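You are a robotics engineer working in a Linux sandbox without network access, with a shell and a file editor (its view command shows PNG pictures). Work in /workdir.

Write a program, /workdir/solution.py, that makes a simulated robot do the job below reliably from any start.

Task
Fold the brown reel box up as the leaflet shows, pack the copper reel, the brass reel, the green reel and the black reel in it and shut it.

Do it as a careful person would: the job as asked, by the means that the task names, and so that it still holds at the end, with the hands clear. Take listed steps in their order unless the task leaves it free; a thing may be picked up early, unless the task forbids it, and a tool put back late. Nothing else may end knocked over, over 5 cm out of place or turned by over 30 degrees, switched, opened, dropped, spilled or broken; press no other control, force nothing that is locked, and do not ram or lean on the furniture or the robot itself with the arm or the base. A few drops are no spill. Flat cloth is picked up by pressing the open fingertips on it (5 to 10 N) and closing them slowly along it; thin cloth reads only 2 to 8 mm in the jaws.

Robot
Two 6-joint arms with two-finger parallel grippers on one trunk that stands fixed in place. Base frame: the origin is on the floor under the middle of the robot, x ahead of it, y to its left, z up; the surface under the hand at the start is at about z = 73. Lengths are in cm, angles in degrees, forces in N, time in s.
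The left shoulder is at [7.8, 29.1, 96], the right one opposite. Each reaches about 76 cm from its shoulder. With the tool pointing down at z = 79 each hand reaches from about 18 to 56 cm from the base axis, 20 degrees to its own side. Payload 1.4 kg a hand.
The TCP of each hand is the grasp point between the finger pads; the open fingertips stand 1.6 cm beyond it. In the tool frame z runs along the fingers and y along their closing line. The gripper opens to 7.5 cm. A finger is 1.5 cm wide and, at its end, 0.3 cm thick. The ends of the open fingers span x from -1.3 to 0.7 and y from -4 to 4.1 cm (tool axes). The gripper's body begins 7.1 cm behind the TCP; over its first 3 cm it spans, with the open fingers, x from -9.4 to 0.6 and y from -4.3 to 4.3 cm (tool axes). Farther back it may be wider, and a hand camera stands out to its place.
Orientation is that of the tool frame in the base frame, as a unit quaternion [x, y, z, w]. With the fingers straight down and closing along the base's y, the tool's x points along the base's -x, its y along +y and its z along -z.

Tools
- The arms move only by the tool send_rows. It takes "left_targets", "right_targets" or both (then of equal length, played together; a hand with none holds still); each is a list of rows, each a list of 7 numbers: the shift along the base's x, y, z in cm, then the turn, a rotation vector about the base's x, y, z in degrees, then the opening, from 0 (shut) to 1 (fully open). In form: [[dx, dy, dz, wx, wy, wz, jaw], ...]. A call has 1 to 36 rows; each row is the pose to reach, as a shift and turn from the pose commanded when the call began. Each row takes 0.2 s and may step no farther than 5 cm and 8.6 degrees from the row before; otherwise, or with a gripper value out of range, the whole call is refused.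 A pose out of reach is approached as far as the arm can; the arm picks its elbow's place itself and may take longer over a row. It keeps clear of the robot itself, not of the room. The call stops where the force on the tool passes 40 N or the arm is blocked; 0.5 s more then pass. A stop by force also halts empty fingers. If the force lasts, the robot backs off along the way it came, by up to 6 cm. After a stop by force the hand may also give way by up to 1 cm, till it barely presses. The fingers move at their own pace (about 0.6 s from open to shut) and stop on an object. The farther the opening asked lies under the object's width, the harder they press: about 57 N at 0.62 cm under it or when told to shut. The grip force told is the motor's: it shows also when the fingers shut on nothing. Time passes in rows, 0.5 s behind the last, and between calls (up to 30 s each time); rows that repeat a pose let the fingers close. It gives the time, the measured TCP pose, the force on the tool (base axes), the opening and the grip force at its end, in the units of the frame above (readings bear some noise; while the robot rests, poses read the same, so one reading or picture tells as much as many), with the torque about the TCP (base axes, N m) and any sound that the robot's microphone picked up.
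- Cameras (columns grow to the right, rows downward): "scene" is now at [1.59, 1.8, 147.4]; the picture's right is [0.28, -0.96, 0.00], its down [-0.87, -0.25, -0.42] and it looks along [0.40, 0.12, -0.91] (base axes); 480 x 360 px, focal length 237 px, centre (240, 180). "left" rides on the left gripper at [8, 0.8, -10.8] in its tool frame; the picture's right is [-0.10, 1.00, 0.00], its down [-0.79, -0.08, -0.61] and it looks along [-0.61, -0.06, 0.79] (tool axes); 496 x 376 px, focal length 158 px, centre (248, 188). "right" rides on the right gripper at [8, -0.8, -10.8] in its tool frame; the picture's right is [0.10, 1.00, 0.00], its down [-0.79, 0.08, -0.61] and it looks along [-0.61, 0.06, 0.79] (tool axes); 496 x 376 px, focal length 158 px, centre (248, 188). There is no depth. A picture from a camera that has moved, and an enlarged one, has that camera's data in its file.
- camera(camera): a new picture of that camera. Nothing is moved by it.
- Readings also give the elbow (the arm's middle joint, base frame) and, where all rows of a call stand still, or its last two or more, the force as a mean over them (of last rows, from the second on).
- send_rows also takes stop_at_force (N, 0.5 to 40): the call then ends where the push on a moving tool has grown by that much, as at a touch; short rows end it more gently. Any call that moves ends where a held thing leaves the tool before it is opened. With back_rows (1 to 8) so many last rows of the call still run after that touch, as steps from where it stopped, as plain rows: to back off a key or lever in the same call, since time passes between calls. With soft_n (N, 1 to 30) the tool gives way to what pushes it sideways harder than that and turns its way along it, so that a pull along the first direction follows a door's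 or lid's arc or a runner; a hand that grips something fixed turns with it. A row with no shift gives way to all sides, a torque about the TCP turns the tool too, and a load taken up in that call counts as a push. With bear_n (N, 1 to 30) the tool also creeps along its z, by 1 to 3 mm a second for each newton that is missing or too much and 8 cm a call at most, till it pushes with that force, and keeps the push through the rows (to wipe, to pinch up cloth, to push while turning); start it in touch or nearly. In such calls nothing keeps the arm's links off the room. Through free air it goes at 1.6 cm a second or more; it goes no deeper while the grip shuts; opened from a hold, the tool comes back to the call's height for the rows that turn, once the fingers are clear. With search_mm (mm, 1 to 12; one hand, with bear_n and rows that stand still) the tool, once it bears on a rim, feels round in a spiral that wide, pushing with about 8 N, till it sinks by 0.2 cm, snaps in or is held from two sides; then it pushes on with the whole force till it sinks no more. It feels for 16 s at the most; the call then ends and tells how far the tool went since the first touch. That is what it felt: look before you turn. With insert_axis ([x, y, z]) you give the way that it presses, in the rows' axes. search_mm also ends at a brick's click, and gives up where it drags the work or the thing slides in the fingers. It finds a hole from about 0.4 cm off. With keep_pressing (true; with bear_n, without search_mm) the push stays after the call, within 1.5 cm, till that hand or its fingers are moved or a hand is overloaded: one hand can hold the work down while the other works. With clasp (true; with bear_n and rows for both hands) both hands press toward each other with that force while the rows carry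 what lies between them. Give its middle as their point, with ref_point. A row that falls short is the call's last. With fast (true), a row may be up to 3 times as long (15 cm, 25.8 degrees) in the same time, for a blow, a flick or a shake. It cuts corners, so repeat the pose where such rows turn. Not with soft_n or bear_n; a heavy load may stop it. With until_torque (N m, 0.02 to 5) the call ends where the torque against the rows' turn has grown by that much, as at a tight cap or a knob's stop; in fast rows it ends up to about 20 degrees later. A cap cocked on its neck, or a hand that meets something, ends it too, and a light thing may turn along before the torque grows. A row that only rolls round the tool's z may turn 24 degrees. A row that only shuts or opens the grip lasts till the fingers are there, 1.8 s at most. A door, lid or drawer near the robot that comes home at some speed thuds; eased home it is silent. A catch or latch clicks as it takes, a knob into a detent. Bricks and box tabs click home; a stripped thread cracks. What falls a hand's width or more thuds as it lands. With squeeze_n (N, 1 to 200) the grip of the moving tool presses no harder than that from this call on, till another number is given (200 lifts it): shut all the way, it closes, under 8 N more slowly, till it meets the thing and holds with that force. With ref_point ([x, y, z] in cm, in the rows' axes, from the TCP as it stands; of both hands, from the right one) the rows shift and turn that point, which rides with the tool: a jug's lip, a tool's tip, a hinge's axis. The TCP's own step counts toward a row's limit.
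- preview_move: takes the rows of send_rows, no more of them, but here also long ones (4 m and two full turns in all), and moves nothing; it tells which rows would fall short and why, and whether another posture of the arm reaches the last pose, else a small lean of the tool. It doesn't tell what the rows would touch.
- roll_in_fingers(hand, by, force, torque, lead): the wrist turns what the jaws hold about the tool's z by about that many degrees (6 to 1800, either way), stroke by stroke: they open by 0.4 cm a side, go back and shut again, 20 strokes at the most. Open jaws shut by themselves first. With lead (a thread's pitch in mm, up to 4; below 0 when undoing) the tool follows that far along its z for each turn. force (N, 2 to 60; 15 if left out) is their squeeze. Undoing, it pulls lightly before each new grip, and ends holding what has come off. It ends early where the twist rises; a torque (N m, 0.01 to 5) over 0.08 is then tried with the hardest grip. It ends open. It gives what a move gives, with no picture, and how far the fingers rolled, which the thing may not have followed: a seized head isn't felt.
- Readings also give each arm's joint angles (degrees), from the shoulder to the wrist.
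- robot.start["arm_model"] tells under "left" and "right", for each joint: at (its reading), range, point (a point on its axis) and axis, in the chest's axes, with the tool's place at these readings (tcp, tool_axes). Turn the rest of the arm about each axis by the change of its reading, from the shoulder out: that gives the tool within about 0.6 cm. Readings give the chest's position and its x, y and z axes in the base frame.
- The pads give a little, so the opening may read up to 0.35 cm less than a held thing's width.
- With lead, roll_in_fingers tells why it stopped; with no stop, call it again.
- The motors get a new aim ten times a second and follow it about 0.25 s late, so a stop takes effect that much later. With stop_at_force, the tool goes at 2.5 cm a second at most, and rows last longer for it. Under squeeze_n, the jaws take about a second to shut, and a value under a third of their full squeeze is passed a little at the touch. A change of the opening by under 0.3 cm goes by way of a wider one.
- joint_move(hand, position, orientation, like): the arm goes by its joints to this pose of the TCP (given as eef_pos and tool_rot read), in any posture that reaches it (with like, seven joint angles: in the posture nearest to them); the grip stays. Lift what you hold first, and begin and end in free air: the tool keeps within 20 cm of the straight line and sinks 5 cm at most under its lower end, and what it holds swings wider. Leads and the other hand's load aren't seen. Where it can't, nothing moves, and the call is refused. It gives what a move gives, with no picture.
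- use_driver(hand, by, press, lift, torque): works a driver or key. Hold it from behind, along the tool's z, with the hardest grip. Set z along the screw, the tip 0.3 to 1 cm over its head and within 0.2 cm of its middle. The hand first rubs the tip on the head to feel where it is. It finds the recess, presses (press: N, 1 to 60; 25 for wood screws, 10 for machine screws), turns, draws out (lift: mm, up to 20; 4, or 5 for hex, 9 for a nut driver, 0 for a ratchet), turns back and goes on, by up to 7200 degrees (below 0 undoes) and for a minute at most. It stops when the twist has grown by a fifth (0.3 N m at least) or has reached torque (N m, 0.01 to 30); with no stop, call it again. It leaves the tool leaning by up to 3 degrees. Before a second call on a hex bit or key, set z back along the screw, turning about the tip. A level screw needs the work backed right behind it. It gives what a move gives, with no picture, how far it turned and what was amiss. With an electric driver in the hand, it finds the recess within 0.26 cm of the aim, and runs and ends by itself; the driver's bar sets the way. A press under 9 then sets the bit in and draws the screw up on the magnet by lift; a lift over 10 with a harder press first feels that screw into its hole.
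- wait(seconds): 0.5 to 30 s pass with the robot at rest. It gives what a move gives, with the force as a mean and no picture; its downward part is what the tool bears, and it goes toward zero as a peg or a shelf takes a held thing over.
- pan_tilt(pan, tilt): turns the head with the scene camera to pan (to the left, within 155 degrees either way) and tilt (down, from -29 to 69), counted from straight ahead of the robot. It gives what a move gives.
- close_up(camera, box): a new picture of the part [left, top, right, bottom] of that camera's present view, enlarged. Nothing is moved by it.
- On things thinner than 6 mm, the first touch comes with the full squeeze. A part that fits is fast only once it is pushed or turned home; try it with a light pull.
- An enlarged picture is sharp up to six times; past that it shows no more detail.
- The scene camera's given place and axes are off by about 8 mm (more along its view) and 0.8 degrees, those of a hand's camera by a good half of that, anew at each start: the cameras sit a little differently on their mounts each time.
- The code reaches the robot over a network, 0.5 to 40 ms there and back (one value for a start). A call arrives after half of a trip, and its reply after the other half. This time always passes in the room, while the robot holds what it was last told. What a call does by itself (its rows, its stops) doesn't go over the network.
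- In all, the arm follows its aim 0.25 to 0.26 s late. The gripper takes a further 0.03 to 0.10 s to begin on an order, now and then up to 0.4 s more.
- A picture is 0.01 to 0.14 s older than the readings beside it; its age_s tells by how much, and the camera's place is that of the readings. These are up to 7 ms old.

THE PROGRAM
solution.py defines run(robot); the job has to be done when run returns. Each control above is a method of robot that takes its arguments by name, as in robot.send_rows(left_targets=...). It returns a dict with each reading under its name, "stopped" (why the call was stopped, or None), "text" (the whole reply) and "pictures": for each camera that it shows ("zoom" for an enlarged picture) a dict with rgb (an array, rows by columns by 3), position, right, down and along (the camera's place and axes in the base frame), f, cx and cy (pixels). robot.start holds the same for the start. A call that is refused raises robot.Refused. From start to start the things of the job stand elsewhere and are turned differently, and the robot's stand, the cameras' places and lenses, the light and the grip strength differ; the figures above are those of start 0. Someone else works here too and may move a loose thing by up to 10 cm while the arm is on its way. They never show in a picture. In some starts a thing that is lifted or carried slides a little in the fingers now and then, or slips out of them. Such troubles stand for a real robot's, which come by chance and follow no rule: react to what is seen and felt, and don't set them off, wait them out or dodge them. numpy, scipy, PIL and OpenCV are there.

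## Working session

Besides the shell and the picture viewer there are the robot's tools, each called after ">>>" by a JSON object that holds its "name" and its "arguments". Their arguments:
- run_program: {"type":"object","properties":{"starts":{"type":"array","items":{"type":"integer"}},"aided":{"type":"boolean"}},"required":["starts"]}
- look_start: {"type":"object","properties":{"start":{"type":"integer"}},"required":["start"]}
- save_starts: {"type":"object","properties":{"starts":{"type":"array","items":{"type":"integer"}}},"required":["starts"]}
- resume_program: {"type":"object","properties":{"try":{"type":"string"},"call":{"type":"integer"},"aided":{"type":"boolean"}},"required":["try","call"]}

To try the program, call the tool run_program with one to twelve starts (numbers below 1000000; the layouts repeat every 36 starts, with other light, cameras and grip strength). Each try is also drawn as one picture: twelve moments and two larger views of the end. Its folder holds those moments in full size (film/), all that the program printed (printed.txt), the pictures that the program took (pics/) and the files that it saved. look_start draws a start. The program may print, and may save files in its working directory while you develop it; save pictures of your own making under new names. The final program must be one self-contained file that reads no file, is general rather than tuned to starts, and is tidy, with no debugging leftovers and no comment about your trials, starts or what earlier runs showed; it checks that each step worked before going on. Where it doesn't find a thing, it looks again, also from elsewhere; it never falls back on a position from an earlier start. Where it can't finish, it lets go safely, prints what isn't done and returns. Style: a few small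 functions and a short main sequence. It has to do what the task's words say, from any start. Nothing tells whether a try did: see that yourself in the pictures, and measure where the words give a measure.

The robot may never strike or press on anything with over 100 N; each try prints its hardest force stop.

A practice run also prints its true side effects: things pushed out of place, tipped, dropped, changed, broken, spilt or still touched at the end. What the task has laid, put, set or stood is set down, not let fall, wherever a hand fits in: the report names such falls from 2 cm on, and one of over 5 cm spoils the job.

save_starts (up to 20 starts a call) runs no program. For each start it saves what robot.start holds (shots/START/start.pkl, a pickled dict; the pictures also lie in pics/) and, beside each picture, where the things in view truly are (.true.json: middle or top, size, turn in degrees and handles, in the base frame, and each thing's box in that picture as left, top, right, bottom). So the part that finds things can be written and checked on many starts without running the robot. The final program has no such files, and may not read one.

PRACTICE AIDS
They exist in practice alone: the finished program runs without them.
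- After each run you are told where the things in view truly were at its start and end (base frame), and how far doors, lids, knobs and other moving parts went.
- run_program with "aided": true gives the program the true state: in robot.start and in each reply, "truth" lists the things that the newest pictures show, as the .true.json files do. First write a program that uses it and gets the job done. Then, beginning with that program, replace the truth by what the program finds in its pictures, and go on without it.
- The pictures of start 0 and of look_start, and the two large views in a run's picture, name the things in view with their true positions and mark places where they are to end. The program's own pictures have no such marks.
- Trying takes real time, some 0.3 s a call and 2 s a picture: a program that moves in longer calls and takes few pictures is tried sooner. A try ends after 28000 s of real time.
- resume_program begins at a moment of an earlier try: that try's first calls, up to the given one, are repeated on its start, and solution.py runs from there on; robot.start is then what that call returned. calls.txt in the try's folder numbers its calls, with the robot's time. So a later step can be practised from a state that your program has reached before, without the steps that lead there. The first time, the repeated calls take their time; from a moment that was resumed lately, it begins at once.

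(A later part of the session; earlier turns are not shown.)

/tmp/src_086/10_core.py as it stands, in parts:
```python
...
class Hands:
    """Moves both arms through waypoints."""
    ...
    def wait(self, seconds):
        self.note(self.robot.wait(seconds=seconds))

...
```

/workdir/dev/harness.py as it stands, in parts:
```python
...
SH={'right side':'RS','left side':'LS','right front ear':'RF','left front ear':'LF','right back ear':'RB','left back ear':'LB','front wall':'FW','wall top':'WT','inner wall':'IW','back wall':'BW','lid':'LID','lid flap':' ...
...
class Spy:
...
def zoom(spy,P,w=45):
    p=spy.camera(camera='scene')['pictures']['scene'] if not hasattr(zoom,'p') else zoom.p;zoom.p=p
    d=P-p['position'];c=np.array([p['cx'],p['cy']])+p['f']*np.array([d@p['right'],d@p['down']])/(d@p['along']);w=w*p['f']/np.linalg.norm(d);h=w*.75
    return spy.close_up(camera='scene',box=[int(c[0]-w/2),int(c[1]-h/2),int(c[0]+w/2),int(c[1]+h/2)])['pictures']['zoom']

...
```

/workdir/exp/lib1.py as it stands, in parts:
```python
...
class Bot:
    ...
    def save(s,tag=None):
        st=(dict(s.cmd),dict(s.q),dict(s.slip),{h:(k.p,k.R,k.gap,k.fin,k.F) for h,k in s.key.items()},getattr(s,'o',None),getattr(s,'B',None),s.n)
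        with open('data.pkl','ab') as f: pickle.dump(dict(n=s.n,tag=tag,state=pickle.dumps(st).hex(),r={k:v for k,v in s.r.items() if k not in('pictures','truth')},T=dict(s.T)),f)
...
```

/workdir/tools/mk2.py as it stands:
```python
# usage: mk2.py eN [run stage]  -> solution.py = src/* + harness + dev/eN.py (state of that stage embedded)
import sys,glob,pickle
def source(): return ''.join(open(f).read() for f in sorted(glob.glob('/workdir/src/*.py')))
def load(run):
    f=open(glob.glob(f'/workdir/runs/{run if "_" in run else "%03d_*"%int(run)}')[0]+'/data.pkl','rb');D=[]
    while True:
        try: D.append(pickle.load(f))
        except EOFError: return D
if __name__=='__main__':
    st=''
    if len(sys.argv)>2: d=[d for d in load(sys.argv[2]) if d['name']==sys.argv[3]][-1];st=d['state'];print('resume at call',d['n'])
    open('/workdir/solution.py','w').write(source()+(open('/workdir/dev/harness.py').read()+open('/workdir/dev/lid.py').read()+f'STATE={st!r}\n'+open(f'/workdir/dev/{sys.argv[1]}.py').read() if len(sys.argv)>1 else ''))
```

View /workdir/pics/m.png

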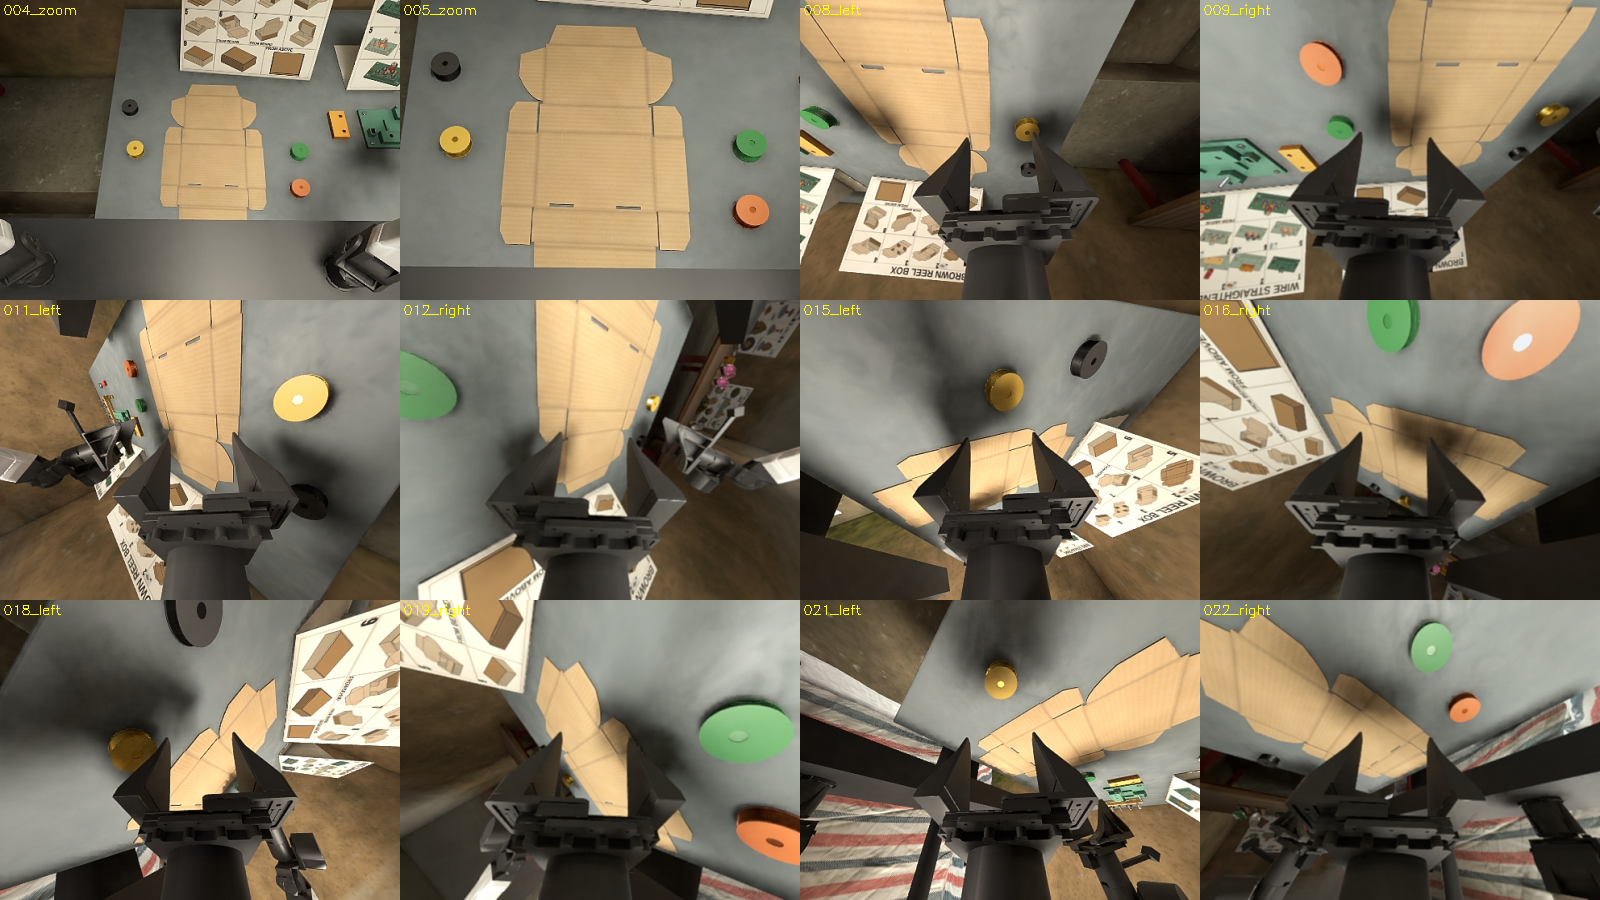

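View /workdir/runs/086_start365/film.png

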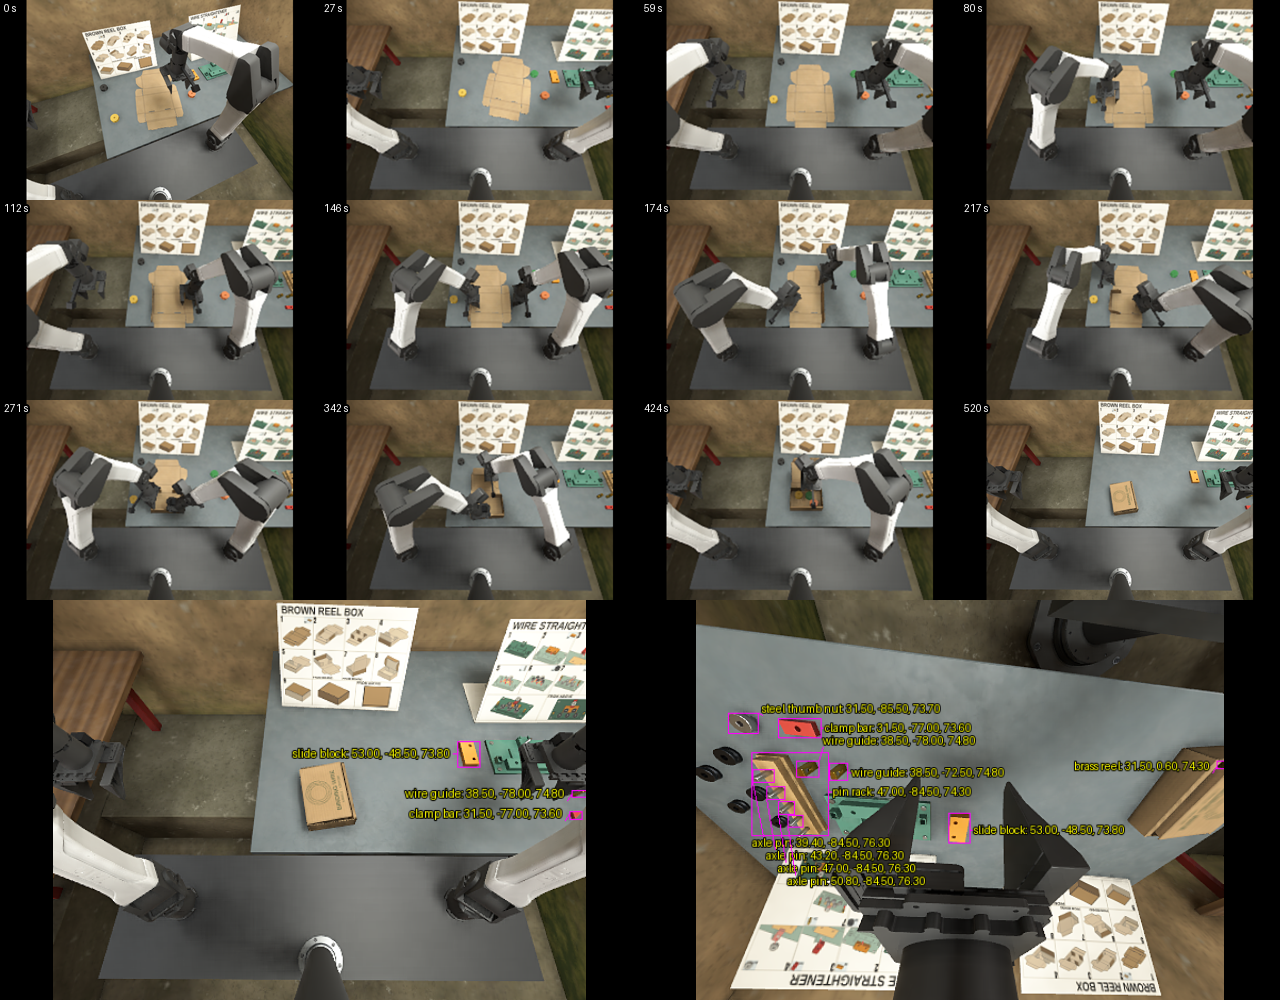

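```bash
cd /workdir && python3 -c "
from PIL import Image
import glob
ims=[]
for s in (365,364,362,367):
    f=sorted(glob.glob(f'runs/086_start{s}/pics/*zoom.png'))[-1];im=Image.open(f);print(im.size)
    w,h=im.size
    ims.append(im.crop((int(w*.42),int(h*.2),int(w*.9),int(h*.88))).resize((700,740),Image.LANCZOS))
M=Image.new('RGB',(1400,1480))
for i,im in enumerate(ims): M.paste(im,(i%2*700,i//2*740))
M.resize((1100,1163)).save('pics/m.png')
"; cat dev/harness.py dev/all.py dev/lid.py; cat runs/086_start361/pics/008_left.json; cat runs/086_start361/pics/005_zoom.json
```

```text
(480, 360)
(480, 360)
(480, 360)
(480, 360)

# ======== development harness (not part of the final program)
import sys,pickle,re,os
np.set_printoptions(precision=2,suppress=True,linewidth=200)
SH={'right side':'RS','left side':'LS','right front ear':'RF','left front ear':'LF','right back ear':'RB','left back ear':'LB','front wall':'FW','wall top':'WT','inner wall':'IW','back wall':'BW','lid':'LID','lid flap':'FL','right lid wing':'RW','left lid wing':'LW'}
LOG=None if 'LOCAL' in globals() else open('log.txt','w')
def log(*a):
    if not globals().get('QUIET'): print(*a,file=LOG,flush=True)
class Spy:
    def __init__(s,robot):
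        s.robot=robot;s.start=robot.start;s.Refused=robot.Refused;s.T={};s.seen={};s.n=0;s.split=0;s.strict=0;s.hands=None;s.last=None;s.take(s.start)
    def take(s,r):
        for t in r.get('truth',[]): s.T[t['name']]=t
    def ang(s,k): return s.T['brown reel box '+{v:n for n,v in SH.items()}[k]]['now']
    def box(s):
        if not s.T: return Frame([0,0,TABLE])
        b=s.T['brown reel box'];return Frame([*b['centre'][:2],TABLE],turn(z=b['yaw']+90))
    def __getattr__(s,name):
        def call(**kw):
            f=sys._getframe(1)
            while f.f_code.co_name in('move','move_both','wait','let_go','<dictcomp>','<listcomp>'): f=f.f_back
            tag=f.f_code.co_name;T=[k for k in kw if k.endswith('_targets')]
            if not(s.split and name=='send_rows'): return s.one(name,kw,tag,True)
            n=len(kw[T[0]])
            for a in range(0,n,s.split):
                part={k:[[*np.subtract(r[:3],b[:3]).tolist(),*rotvec(turn(*r[3:6])@turn(*b[3:6]).T).tolist(),r[6]] for b in[kw[k][a-1] if a else [0]*6] for r in kw[k][a:a+s.split]] for k in T}
                r=s.one(name,{**kw,**part},f'{tag}.{a+s.split}',a+s.split>=n)
                if r['stopped']: break
            return r
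        return call
    def one(s,name,kw,tag,end):
        try: r=getattr(s.robot,name)(**kw)
        except s.Refused as e: log('   REFUSED',name,tag,e);raise
        s.n+=1;s.take(r)
        if name not in('send_rows','wait'): return r
        t=f"#{s.n} {tag}{'(w)'*(name=='wait')} t={r['time_s']:.0f}"
        if 'brown reel box' in s.T:
            b=s.T['brown reel box'];now=np.r_[b['centre'],b['yaw']+90,b['tilt']]-[0,0,73.1,0,0]
            if s.last is None or (abs(now-s.last)>[.25,.25,.25,1.5,1.5]).any(): s.last=now;t+=' box(%.1f,%.1f,%.1f;%.0f/%.0f)'%tuple(now)
        for k,v in SH.items():
            a=s.T.get('brown reel box '+k,{}).get('now',0)
            if abs(a-s.seen.get(v,0))>1.4: s.seen[v]=a;t+=f' {v}={a:.0f}'
        for h,n in HANDS.items():
            if n+'_targets' in kw and s.hands:
                A=s.hands.arms[h];w=r[n+'_gripper_width'];e=A.true_pose(A.joints(r)).point([-.15,A.key[FINGER]*w/2,1.6])-A.key[TIP]
                t+=f" |{n[0]}"+(' e%.1f,%.1f,%.1f'%tuple(e) if end and abs(e).max()>.35 else '')+f" F{np.linalg.norm(r[n+'_force']):.0f} w{w:.2f}"+(f"/{r[n+'_finger_force']:.0f}" if 1<r[n+'_finger_force'] and w>.1 else '')
        t+=''.join(' >>'+l.replace('approached as far as the arm can','').replace('(the readings are from after the stop); the commanded pose is now the measured one','')[:150] for l in r['text'].split('\n') if not l.startswith(('left_','right_','chest','head','time_s','stops so far','left joints allow','right joints allow')))
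        if BAD: t+=' !!'+max(BAD)[1];BAD.clear()
        log(t.replace('-0.0','0').replace('0.','.').replace('-.','-.') if 0 else t,s.robot.note(f'{s.n} {tag}') if 'LOCAL' in globals() else '')
        if s.strict and r['stopped']: raise Missed('stop')
        return r
    def stage(s,name,*state):
        h=s.hands;h.robot=None;rd=h.reading;h.reading=None
        dump=lambda o:('@',type(o).__name__,dump(vars(o))) if type(o).__name__ in CLASSES else {k:dump(v) for k,v in o.items()} if isinstance(o,dict) else [dump(v) for v in o] if isinstance(o,list) else o
        if 'LOCAL' not in globals():
            with open('data.pkl','ab') as f: pickle.dump(dict(name=name,n=s.n,state=pickle.dumps((s.n,dump([h,*state]))).hex()),f)
        h.robot=s;h.reading=rd;log(f'== {name} (call {s.n})',' '.join(f'{k}={s.ang(k):.0f}' for k in s.seen))
    def load(s):
        def undo(o):
            if isinstance(o,tuple) and len(o)==3 and isinstance(o[0],str) and o[0]=='@': x=object.__new__(globals()[o[1]]);vars(x).update(undo(o[2]));return x
            return {k:undo(v) for k,v in o.items()} if isinstance(o,dict) else [undo(v) for v in o] if isinstance(o,list) else o
        s.n,st=pickle.loads(bytes.fromhex(STATE));st=undo(st);s.hands=st[0];s.hands.robot=s;s.hands.reading=s.start;return st
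CLASSES=('Hands','Arm','Frame','Eyes','Box')
BAD=[];_aim=Arm.aim
def aim(s,key):
    r=_aim(s,key);p=s.forward(s.q)[0];d=np.linalg.norm(p.point([-.15,key[FINGER]*key[GAP]/2,1.6])+s.shift-key[TIP])
    a=np.linalg.norm(rotvec(p.axes@tool(*key[TURN]).T))
    if d>.3 or a>2: BAD.append((a,f'ik {s.name[0]} {np.degrees(s.q).round().astype(int).tolist()} {a:.0f}/{d:.1f}'))
    return r
Arm.aim=aim
OFFS0={-1:np.radians([.11,.07,-.79,.38,2.38,2.38]),1:np.radians([-.88,-.05,-.86,1.11,-.38,-1.])}
def zoom(spy,P,w=45):
    p=spy.camera(camera='scene')['pictures']['scene'] if not hasattr(zoom,'p') else zoom.p;zoom.p=p
    d=P-p['position'];c=np.array([p['cx'],p['cy']])+p['f']*np.array([d@p['right'],d@p['down']])/(d@p['along']);w=w*p['f']/np.linalg.norm(d);h=w*.75
    return spy.close_up(camera='scene',box=[int(c[0]-w/2),int(c[1]-h/2),int(c[0]+w/2),int(c[1]+h/2)])['pictures']['zoom']

PN={'front':'FW','back':'BW','lid':'LID','flap':'FL',**{(n,h):c+k for n,k in(('side','S'),('wing','W')) for h,c in((1,'L'),(-1,'R'))}}
_locate,_match,_survey=Eyes.locate,Eyes.match,Eyes.survey;SHARES=[]
def match(s,view,*a): r=_match(s,view,*a);SHARES.append(r[0]);match.view=view;return r
def locate(s,*G):
    SHARES.clear();before=dict(box=(s.box.origin,s.box.axes),folds=dict(s.folds),G=G);tag=sys._getframe(1).f_code.co_name
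    try: return _locate(s,*G)
    finally:
        spy=s.robot;b=spy.box();A=lambda k:spy.T.get('brown reel box '+{v:n for n,v in SH.items()}[k],{}).get('now',np.nan)
        log(f'   see {tag}',np.array(SHARES),('err' if spy.T else 'at')+' %.1f,%.1f,%.1f'%(*(s.box.origin-b.origin)[:2],heading(s.box)-heading(b)),*[f'{k}={s.folds[n]:.0f}/{A(k):.0f}' for n,k in PN.items() if s.folds[n]!=before['folds'][n]],*[f"tip={s.folds['floor']:.0f}"]*bool(s.folds['floor']))
        if 'LOCAL' not in globals():
            v=match.view
            with open('looks.pkl','ab') as f: pickle.dump(dict(before,tag=tag,n=spy.n,T=dict(spy.T),view={**vars(v),'rgb':v.rgb.round().astype('u1'),'camera':(v.camera.origin,v.camera.axes)}),f)
def survey(s):
    _survey(s);T=s.robot.T;log('   reels',*[n[:2]+('(%.1f,%.1f,%.1f)'%tuple(np.subtract(T[n+' reel']['centre'],[0,0,74])) if n+' reel' in T else '')+(':%.1f'%np.linalg.norm(s.reels[n]-T[n+' reel']['centre'][:2]) if n in s.reels and n+' reel' in T else '(%.1f,%.1f,)'%tuple(s.reels[n]) if n in s.reels else ':?') for n in TINTS])
Eyes.locate,Eyes.match,Eyes.survey=locate,match,survey
_reels=View.reels
def reels(s,area):
    R=list(_reels(s,area))
    if s.camera.origin[2]<120: log('   hand sees',*['%s %.1f off %.1f'%(n,m,np.linalg.norm(p-area.mean(0)[:2])) for m,n,p in R] or ['NOTHING'])
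    return R
View.reels=reels
def steps(robot,first=0,last=99,tries=5,resume=False,prepare=None):
    spy=Spy(robot)
    if resume: H,E=spy.load();E.hands,E.robot=H,spy;p=spy.camera(camera='scene')['pictures']['scene'];E.whole=View(p,given_camera(p))
    else: H=spy.hands=Hands(spy);E=Eyes(H)
    if prepare: prepare(spy,H,E)
    steps.spy=spy;steps.misses=[]
    for i,(what,step) in list(enumerate(STEPS))[first:last]:
        for t in range(tries):
            try: step(H,E);break
            except Missed as e: log('!!! MISSED',what,e);steps.misses.append(f'{i}:{str(e)[:28]}');H.retreat()
        else: return False
        keep=E.hands,E.robot,E.whole,E.table;E.hands=E.robot=E.whole=E.table=None;spy.stage(str(i+1),E);E.hands,E.robot,E.whole,E.table=keep
    return True
def run(robot): print(steps(robot,tries=3),steps.misses)
{"position": [22.55, 10.56, 95.47], "right": [0.0169, 0.9959, -0.089], "down": [0.6604, 0.0558, 0.7488], "along": [0.7507, -0.0715, -0.6568], "f": 157.8, "cx": 248.0, "cy": 188.0, "age_s": 0.092}{"position": [1.92, 0.01, 147.46], "right": [0.001, -1.0, 0.0], "down": [-0.9056, -0.0009, -0.4241], "along": [0.4241, 0.0004, -0.9056], "f": 626.5, "cx": 180.0, "cy": 202.9, "age_s": 0.101}
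```

View /workdir/pics/m.png

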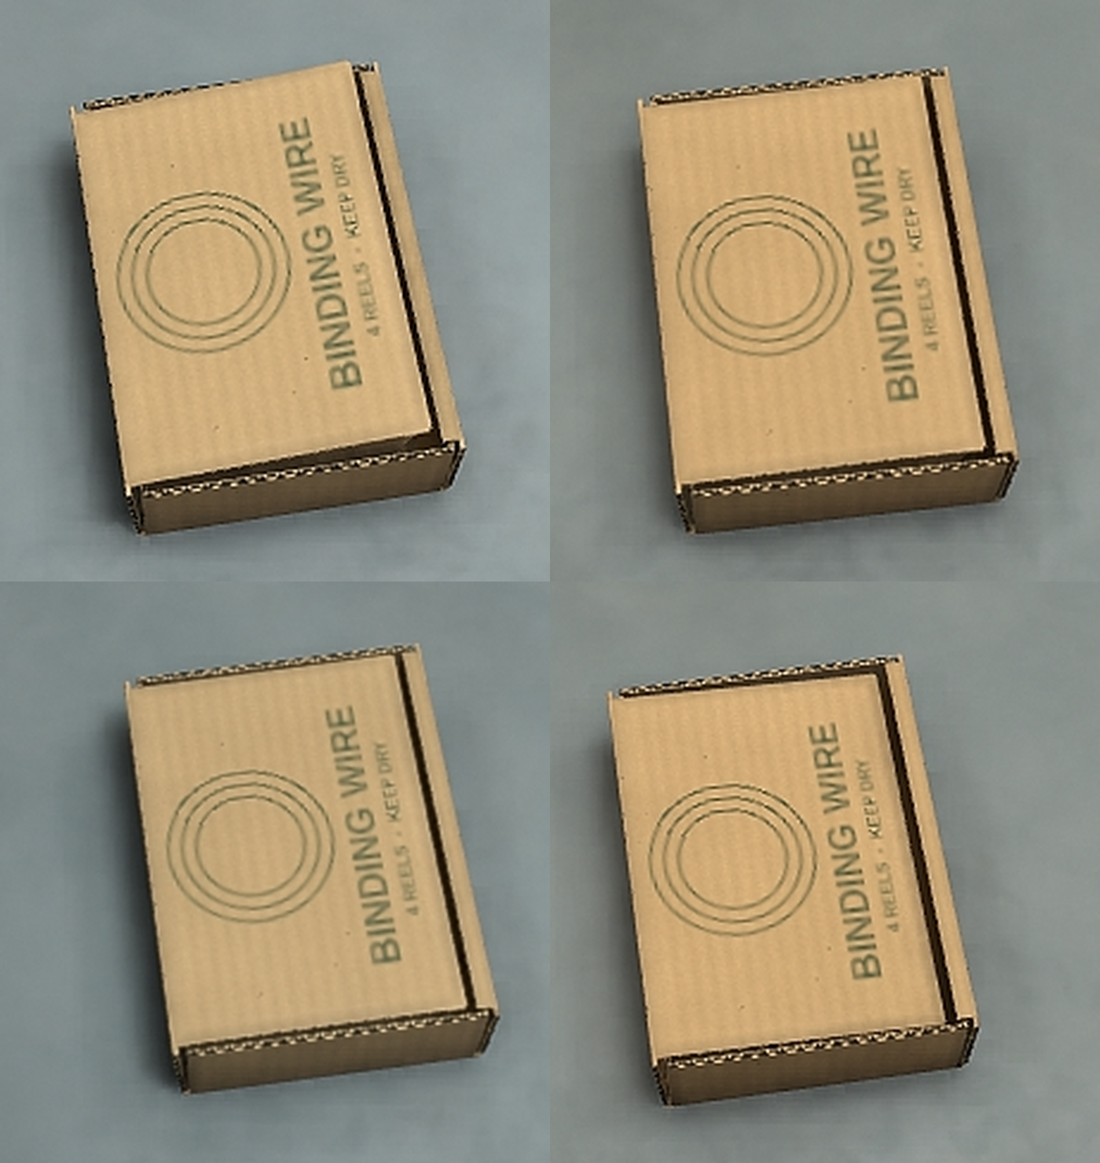

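```bash
cd /workdir && cat > dev/e1.py <<'E'
def run(robot):
    spy=Spy(robot);H=spy.hands=Hands(spy)
    for i in range(4):
        zoom(spy,np.array([36,-2,78.]),30)
        print(' '.join(f"{v}={spy.T['brown reel box '+k]['now']:.1f}" for k,v in SH.items() if 'brown reel box '+k in spy.T))
        spy.wait(seconds=10)
E
python3 tools/mk2.py e1
```

```text
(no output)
```

>>> {"name": "resume_program", "arguments": {"try": "086_start365", "call": 274, "aided": true}}

```text
start 365: the program ran to its end; ended at 558 s after 9 calls; force stops 0; side effects: reel box lid is still touched; picture: runs/087_start365/film.png
truly, at the start (base frame, cm): brown reel box middle [41.9, -16.9, 73.1], turned -102.0 degrees; copper reel middle [39.0, -39.4, 74.0], turned 65.0 degrees; brown reel box inside top [42.1, -17.0, 73.3], turned -102.0 degrees; brass reel middle [40.5, 11.3, 74.0], turned -147.0 degrees; green reel middle [55.1, -35.7, 74.0], turned -66.0 degrees; black reel middle [65.2, 13.7, 74.0], turned -25.0 degrees; brown reel box right front ear middle [30.4, -26.5, 73.1], turned to -0.0 degrees (shut 90.0, open 0.0); brown reel box front wall middle [32.9, -15.0, 73.1], turned to -0.0 degrees (shut 90.0, open 0.0); brown reel box right side middle [39.5, -28.4, 73.1], turned to 0.0 degrees (shut 90.0, open 0.0); brown reel box wall top middle [30.0, -14.4, 73.1], turned to -0.0 degrees (shut 90.0, open 0.0); brown reel box inner wall middle [27.3, -13.8, 73.1], turned to -0.0 degrees (shut 90.0, open 0.0); brown reel box right back ear middle [48.5, -30.3, 73.1], turned to 0.0 degrees (shut 90.0, open 0.0); brown reel box back wall middle [50.9, -18.8, 73.1], turned to -0.0 degrees (shut 90.0, open 0.0); brown reel box left front ear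 middle [35.3, -3.6, 73.1], turned to -0.0 degrees (shut 90.0, open 0.0); brown reel box left side middle [44.3, -5.5, 73.1], turned to 0.0 degrees (shut 90.0, open 0.0); brown reel box right lid wing middle [57.5, -31.1, 73.1], turned to 0.0 degrees (shut 90.0, open 0.0)
truly, at the end (base frame, cm): brown reel box middle [36.4, -1.7, 73.1], turned 9.0 degrees; brown reel box inside top [36.3, -1.5, 73.3], turned 9.0 degrees; brass reel middle [31.5, 0.7, 74.3], turned -48.0 degrees; green reel middle [38.0, 1.3, 74.3], turned 32.0 degrees; black reel middle [34.4, -5.2, 74.3], turned 67.0 degrees; brown reel box wall top middle [37.4, -8.0, 78.3], turned to 85.9 degrees (shut 90.0, open 0.0); brown reel box back wall middle [35.3, 5.0, 75.7], turned to 87.0 degrees (shut 90.0, open 0.0); brown reel box lid flap middle [37.2, -7.1, 77.4], turned to 91.3 degrees (shut 90.0, open 0.0); brown reel box inner wall middle [37.3, -7.6, 75.8], turned to 93.3 degrees (shut 90.0, open 0.0); brown reel box front wall middle [37.4, -8.3, 75.7], turned to 89.4 degrees (shut 90.0, open 0.0); brown reel box lid middle [36.2, -0.9, 78.9], turned to 86.9 degrees (shut 90.0, open 0.0); brown reel box left back ear middle [29.1, 3.6, 75.7], turned to 89.4 degrees (shut 90.0, open 0.0); brown reel box left front ear middle [31.2, -8.9, 75.7], turned to 89.6 degrees (shut 90.0, open 0.0); brown reel box left lid wing middle [27.8, -2.8, 77.0], turned to 92.5 degrees (shut 90.0, open 0.0); brown reel box right lid wing middle [44.7, 0.0, 77.1], turned to 96.1 degrees (shut 90.0, open 0.0); brown reel box left side middle [27.3, -3.2, 75.7], turned to 89.1 degrees (shut 90.0, open 0.0)
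truly, parts that move: brown reel box right front ear turns from 90 (shut) to 0 (open) degrees: -0 at the start, -15.5 to 140.2 on the way, 89.6 at the end; brown reel box front wall turns from 90 (shut) to 0 (open) degrees: -0 at the start, -0 to 90.3 on the way, 89.4 at the end; brown reel box right side turns from 90 (shut) to 0 (open) degrees: 0 at the start, 0 to 141.9 on the way, 89.2 at the end; brown reel box wall top turns from 90 (shut) to 0 (open) degrees: -0 at the start, -0 to 90.6 on the way, 85.9 at the end; brown reel box inner wall turns from 90 (shut) to 0 (open) degrees: -0 at the start, -0 to 109.4 on the way, 93.3 at the end; brown reel box right back ear turns from 90 (shut) to 0 (open) degrees: 0 at the start, -15.4 to 152.1 on the way, 89.4 at the end; brown reel box back wall turns from 90 (shut) to 0 (open) degrees: -0 at the start, -4.9 to 90.5 on the way, 87 at the end; brown reel box left front ear turns from 90 (shut) to 0 (open) degrees: -0 at the start, -19.2 to 142.7 on the way, 89.6 at the end
RF=89.6 LF=89.6 RB=89.4 LB=89.4 FW=89.4 WT=85.9 IW=93.3 BW=87.0 LID=86.9 FL=91.3
RF=89.6 LF=89.6 RB=89.4 LB=89.4 FW=89.4 WT=85.9 IW=93.3 BW=87.0 LID=86.9 FL=91.3
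RF=89.6 LF=89.6 RB=89.4 LB=89.4 FW=89.4 WT=85.9 IW=93.3 BW=87.0 LID=86.9 FL=91.3
RF=89.6 LF=89.6 RB=89.4 LB=89.4 FW=89.4 WT=85.9 IW=93.3 BW=87.0 LID=86.9 FL=91.3
```

>>> {"name": "resume_program", "arguments": {"try": "086_start365", "call": 275, "aided": true}}

```text
start 365: the program ran to its end; ended at 562 s after 9 calls; force stops 0; side effects: none; picture: runs/088_start365/film.png
truly, at the start (base frame, cm): brown reel box middle [41.9, -16.9, 73.1], turned -102.0 degrees; copper reel middle [39.0, -39.4, 74.0], turned 65.0 degrees; brown reel box inside top [42.1, -17.0, 73.3], turned -102.0 degrees; brass reel middle [40.5, 11.3, 74.0], turned -147.0 degrees; green reel middle [55.1, -35.7, 74.0], turned -66.0 degrees; black reel middle [65.2, 13.7, 74.0], turned -25.0 degrees; brown reel box right front ear middle [30.4, -26.5, 73.1], turned to -0.0 degrees (shut 90.0, open 0.0); brown reel box front wall middle [32.9, -15.0, 73.1], turned to -0.0 degrees (shut 90.0, open 0.0); brown reel box right side middle [39.5, -28.4, 73.1], turned to 0.0 degrees (shut 90.0, open 0.0); brown reel box wall top middle [30.0, -14.4, 73.1], turned to -0.0 degrees (shut 90.0, open 0.0); brown reel box inner wall middle [27.3, -13.8, 73.1], turned to -0.0 degrees (shut 90.0, open 0.0); brown reel box right back ear middle [48.5, -30.3, 73.1], turned to 0.0 degrees (shut 90.0, open 0.0); brown reel box back wall middle [50.9, -18.8, 73.1], turned to -0.0 degrees (shut 90.0, open 0.0); brown reel box left front ear middle [35.3, -3.6, 73.1], turned to -0.0 degrees (shut 90.0, open 0.0); brown reel box left side middle [44.3, -5.5, 73.1], turned to 0.0 degrees (shut 90.0, open 0.0); brown reel box right lid wing middle [57.5, -31.1, 73.1], turned to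 0.0 degrees (shut 90.0, open 0.0)
truly, at the end (base frame, cm): brown reel box middle [36.4, -1.7, 73.1], turned 9.0 degrees; wire guide middle [38.5, -72.5, 74.8], turned -90.0 degrees; slide block middle [53.0, -48.5, 73.8], turned 0.0 degrees; clamp bar middle [31.5, -77.0, 73.6], turned 0.0 degrees; wire guide middle [38.5, -78.0, 74.8], turned -90.0 degrees; axle pin middle [39.4, -84.5, 76.3], turned -90.0 degrees; steel thumb nut middle [31.5, -85.5, 73.7], turned -90.0 degrees; axle pin middle [43.2, -84.5, 76.3], turned -90.0 degrees; axle pin middle [47.0, -84.5, 76.3], turned -90.0 degrees; pin rack middle [47.0, -84.5, 74.3], turned -90.0 degrees; axle pin middle [50.8, -84.5, 76.3], turned -90.0 degrees
truly, parts that move: brown reel box right front ear turns from 90 (shut) to 0 (open) degrees: -0 at the start, -0 to -0 on the way, -0 at the end; brown reel box front wall turns from 90 (shut) to 0 (open) degrees: -0 at the start, -0 to 89.4 on the way, 89.4 at the end; brown reel box right side turns from 90 (shut) to 0 (open) degrees: 0 at the start, 0 to 89.1 on the way, 89.1 at the end; brown reel box wall top turns from 90 (shut) to 0 (open) degrees: -0 at the start, -0 to 85.9 on the way, 85.9 at the end; brown reel box inner wall turns from 90 (shut) to 0 (open) degrees: -0 at the start, -0 to 93.3 on the way, 93.3 at the end; brown reel box right back ear turns from 90 (shut) to 0 (open) degrees: 0 at the start, 0 to 0 on the way, 0 at the end; brown reel box back wall turns from 90 (shut) to 0 (open) degrees: -0 at the start, -0 to 87 on the way, 87 at the end; brown reel box left front ear turns from 90 (shut) to 0 (open) degrees: -0 at the start, -0 to -0 on the way, -0 at the end
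```

```bash
cd /workdir && ls runs/087_start365/pics; python3 - <<'E'
from PIL import Image
import glob
fs=['runs/087_start365/pics/'+f for f in sorted(__import__('os').listdir('runs/087_start365/pics')) if f.endswith('png')]
print(fs)
fs=fs[:5]
M=Image.new('RGB',(1500,760))
for i,f in enumerate(fs): M.paste(Image.open(f).convert('RGB'),(i%3*500,i//3*380))
im=Image.open('runs/087_start365/film.png').crop((690,600,1230,1000)).resize((500,370));M.paste(im,(1000,380))
M.save('pics/m.png')
E
```

```text
317_scene.json
317_scene.png
318_zoom.json
318_zoom.png
320_zoom.json
320_zoom.png
322_zoom.json
322_zoom.png
325_zoom.json
325_zoom.png
['runs/087_start365/pics/317_scene.png', 'runs/087_start365/pics/318_zoom.png', 'runs/087_start365/pics/320_zoom.png', 'runs/087_start365/pics/322_zoom.png', 'runs/087_start365/pics/325_zoom.png']
```

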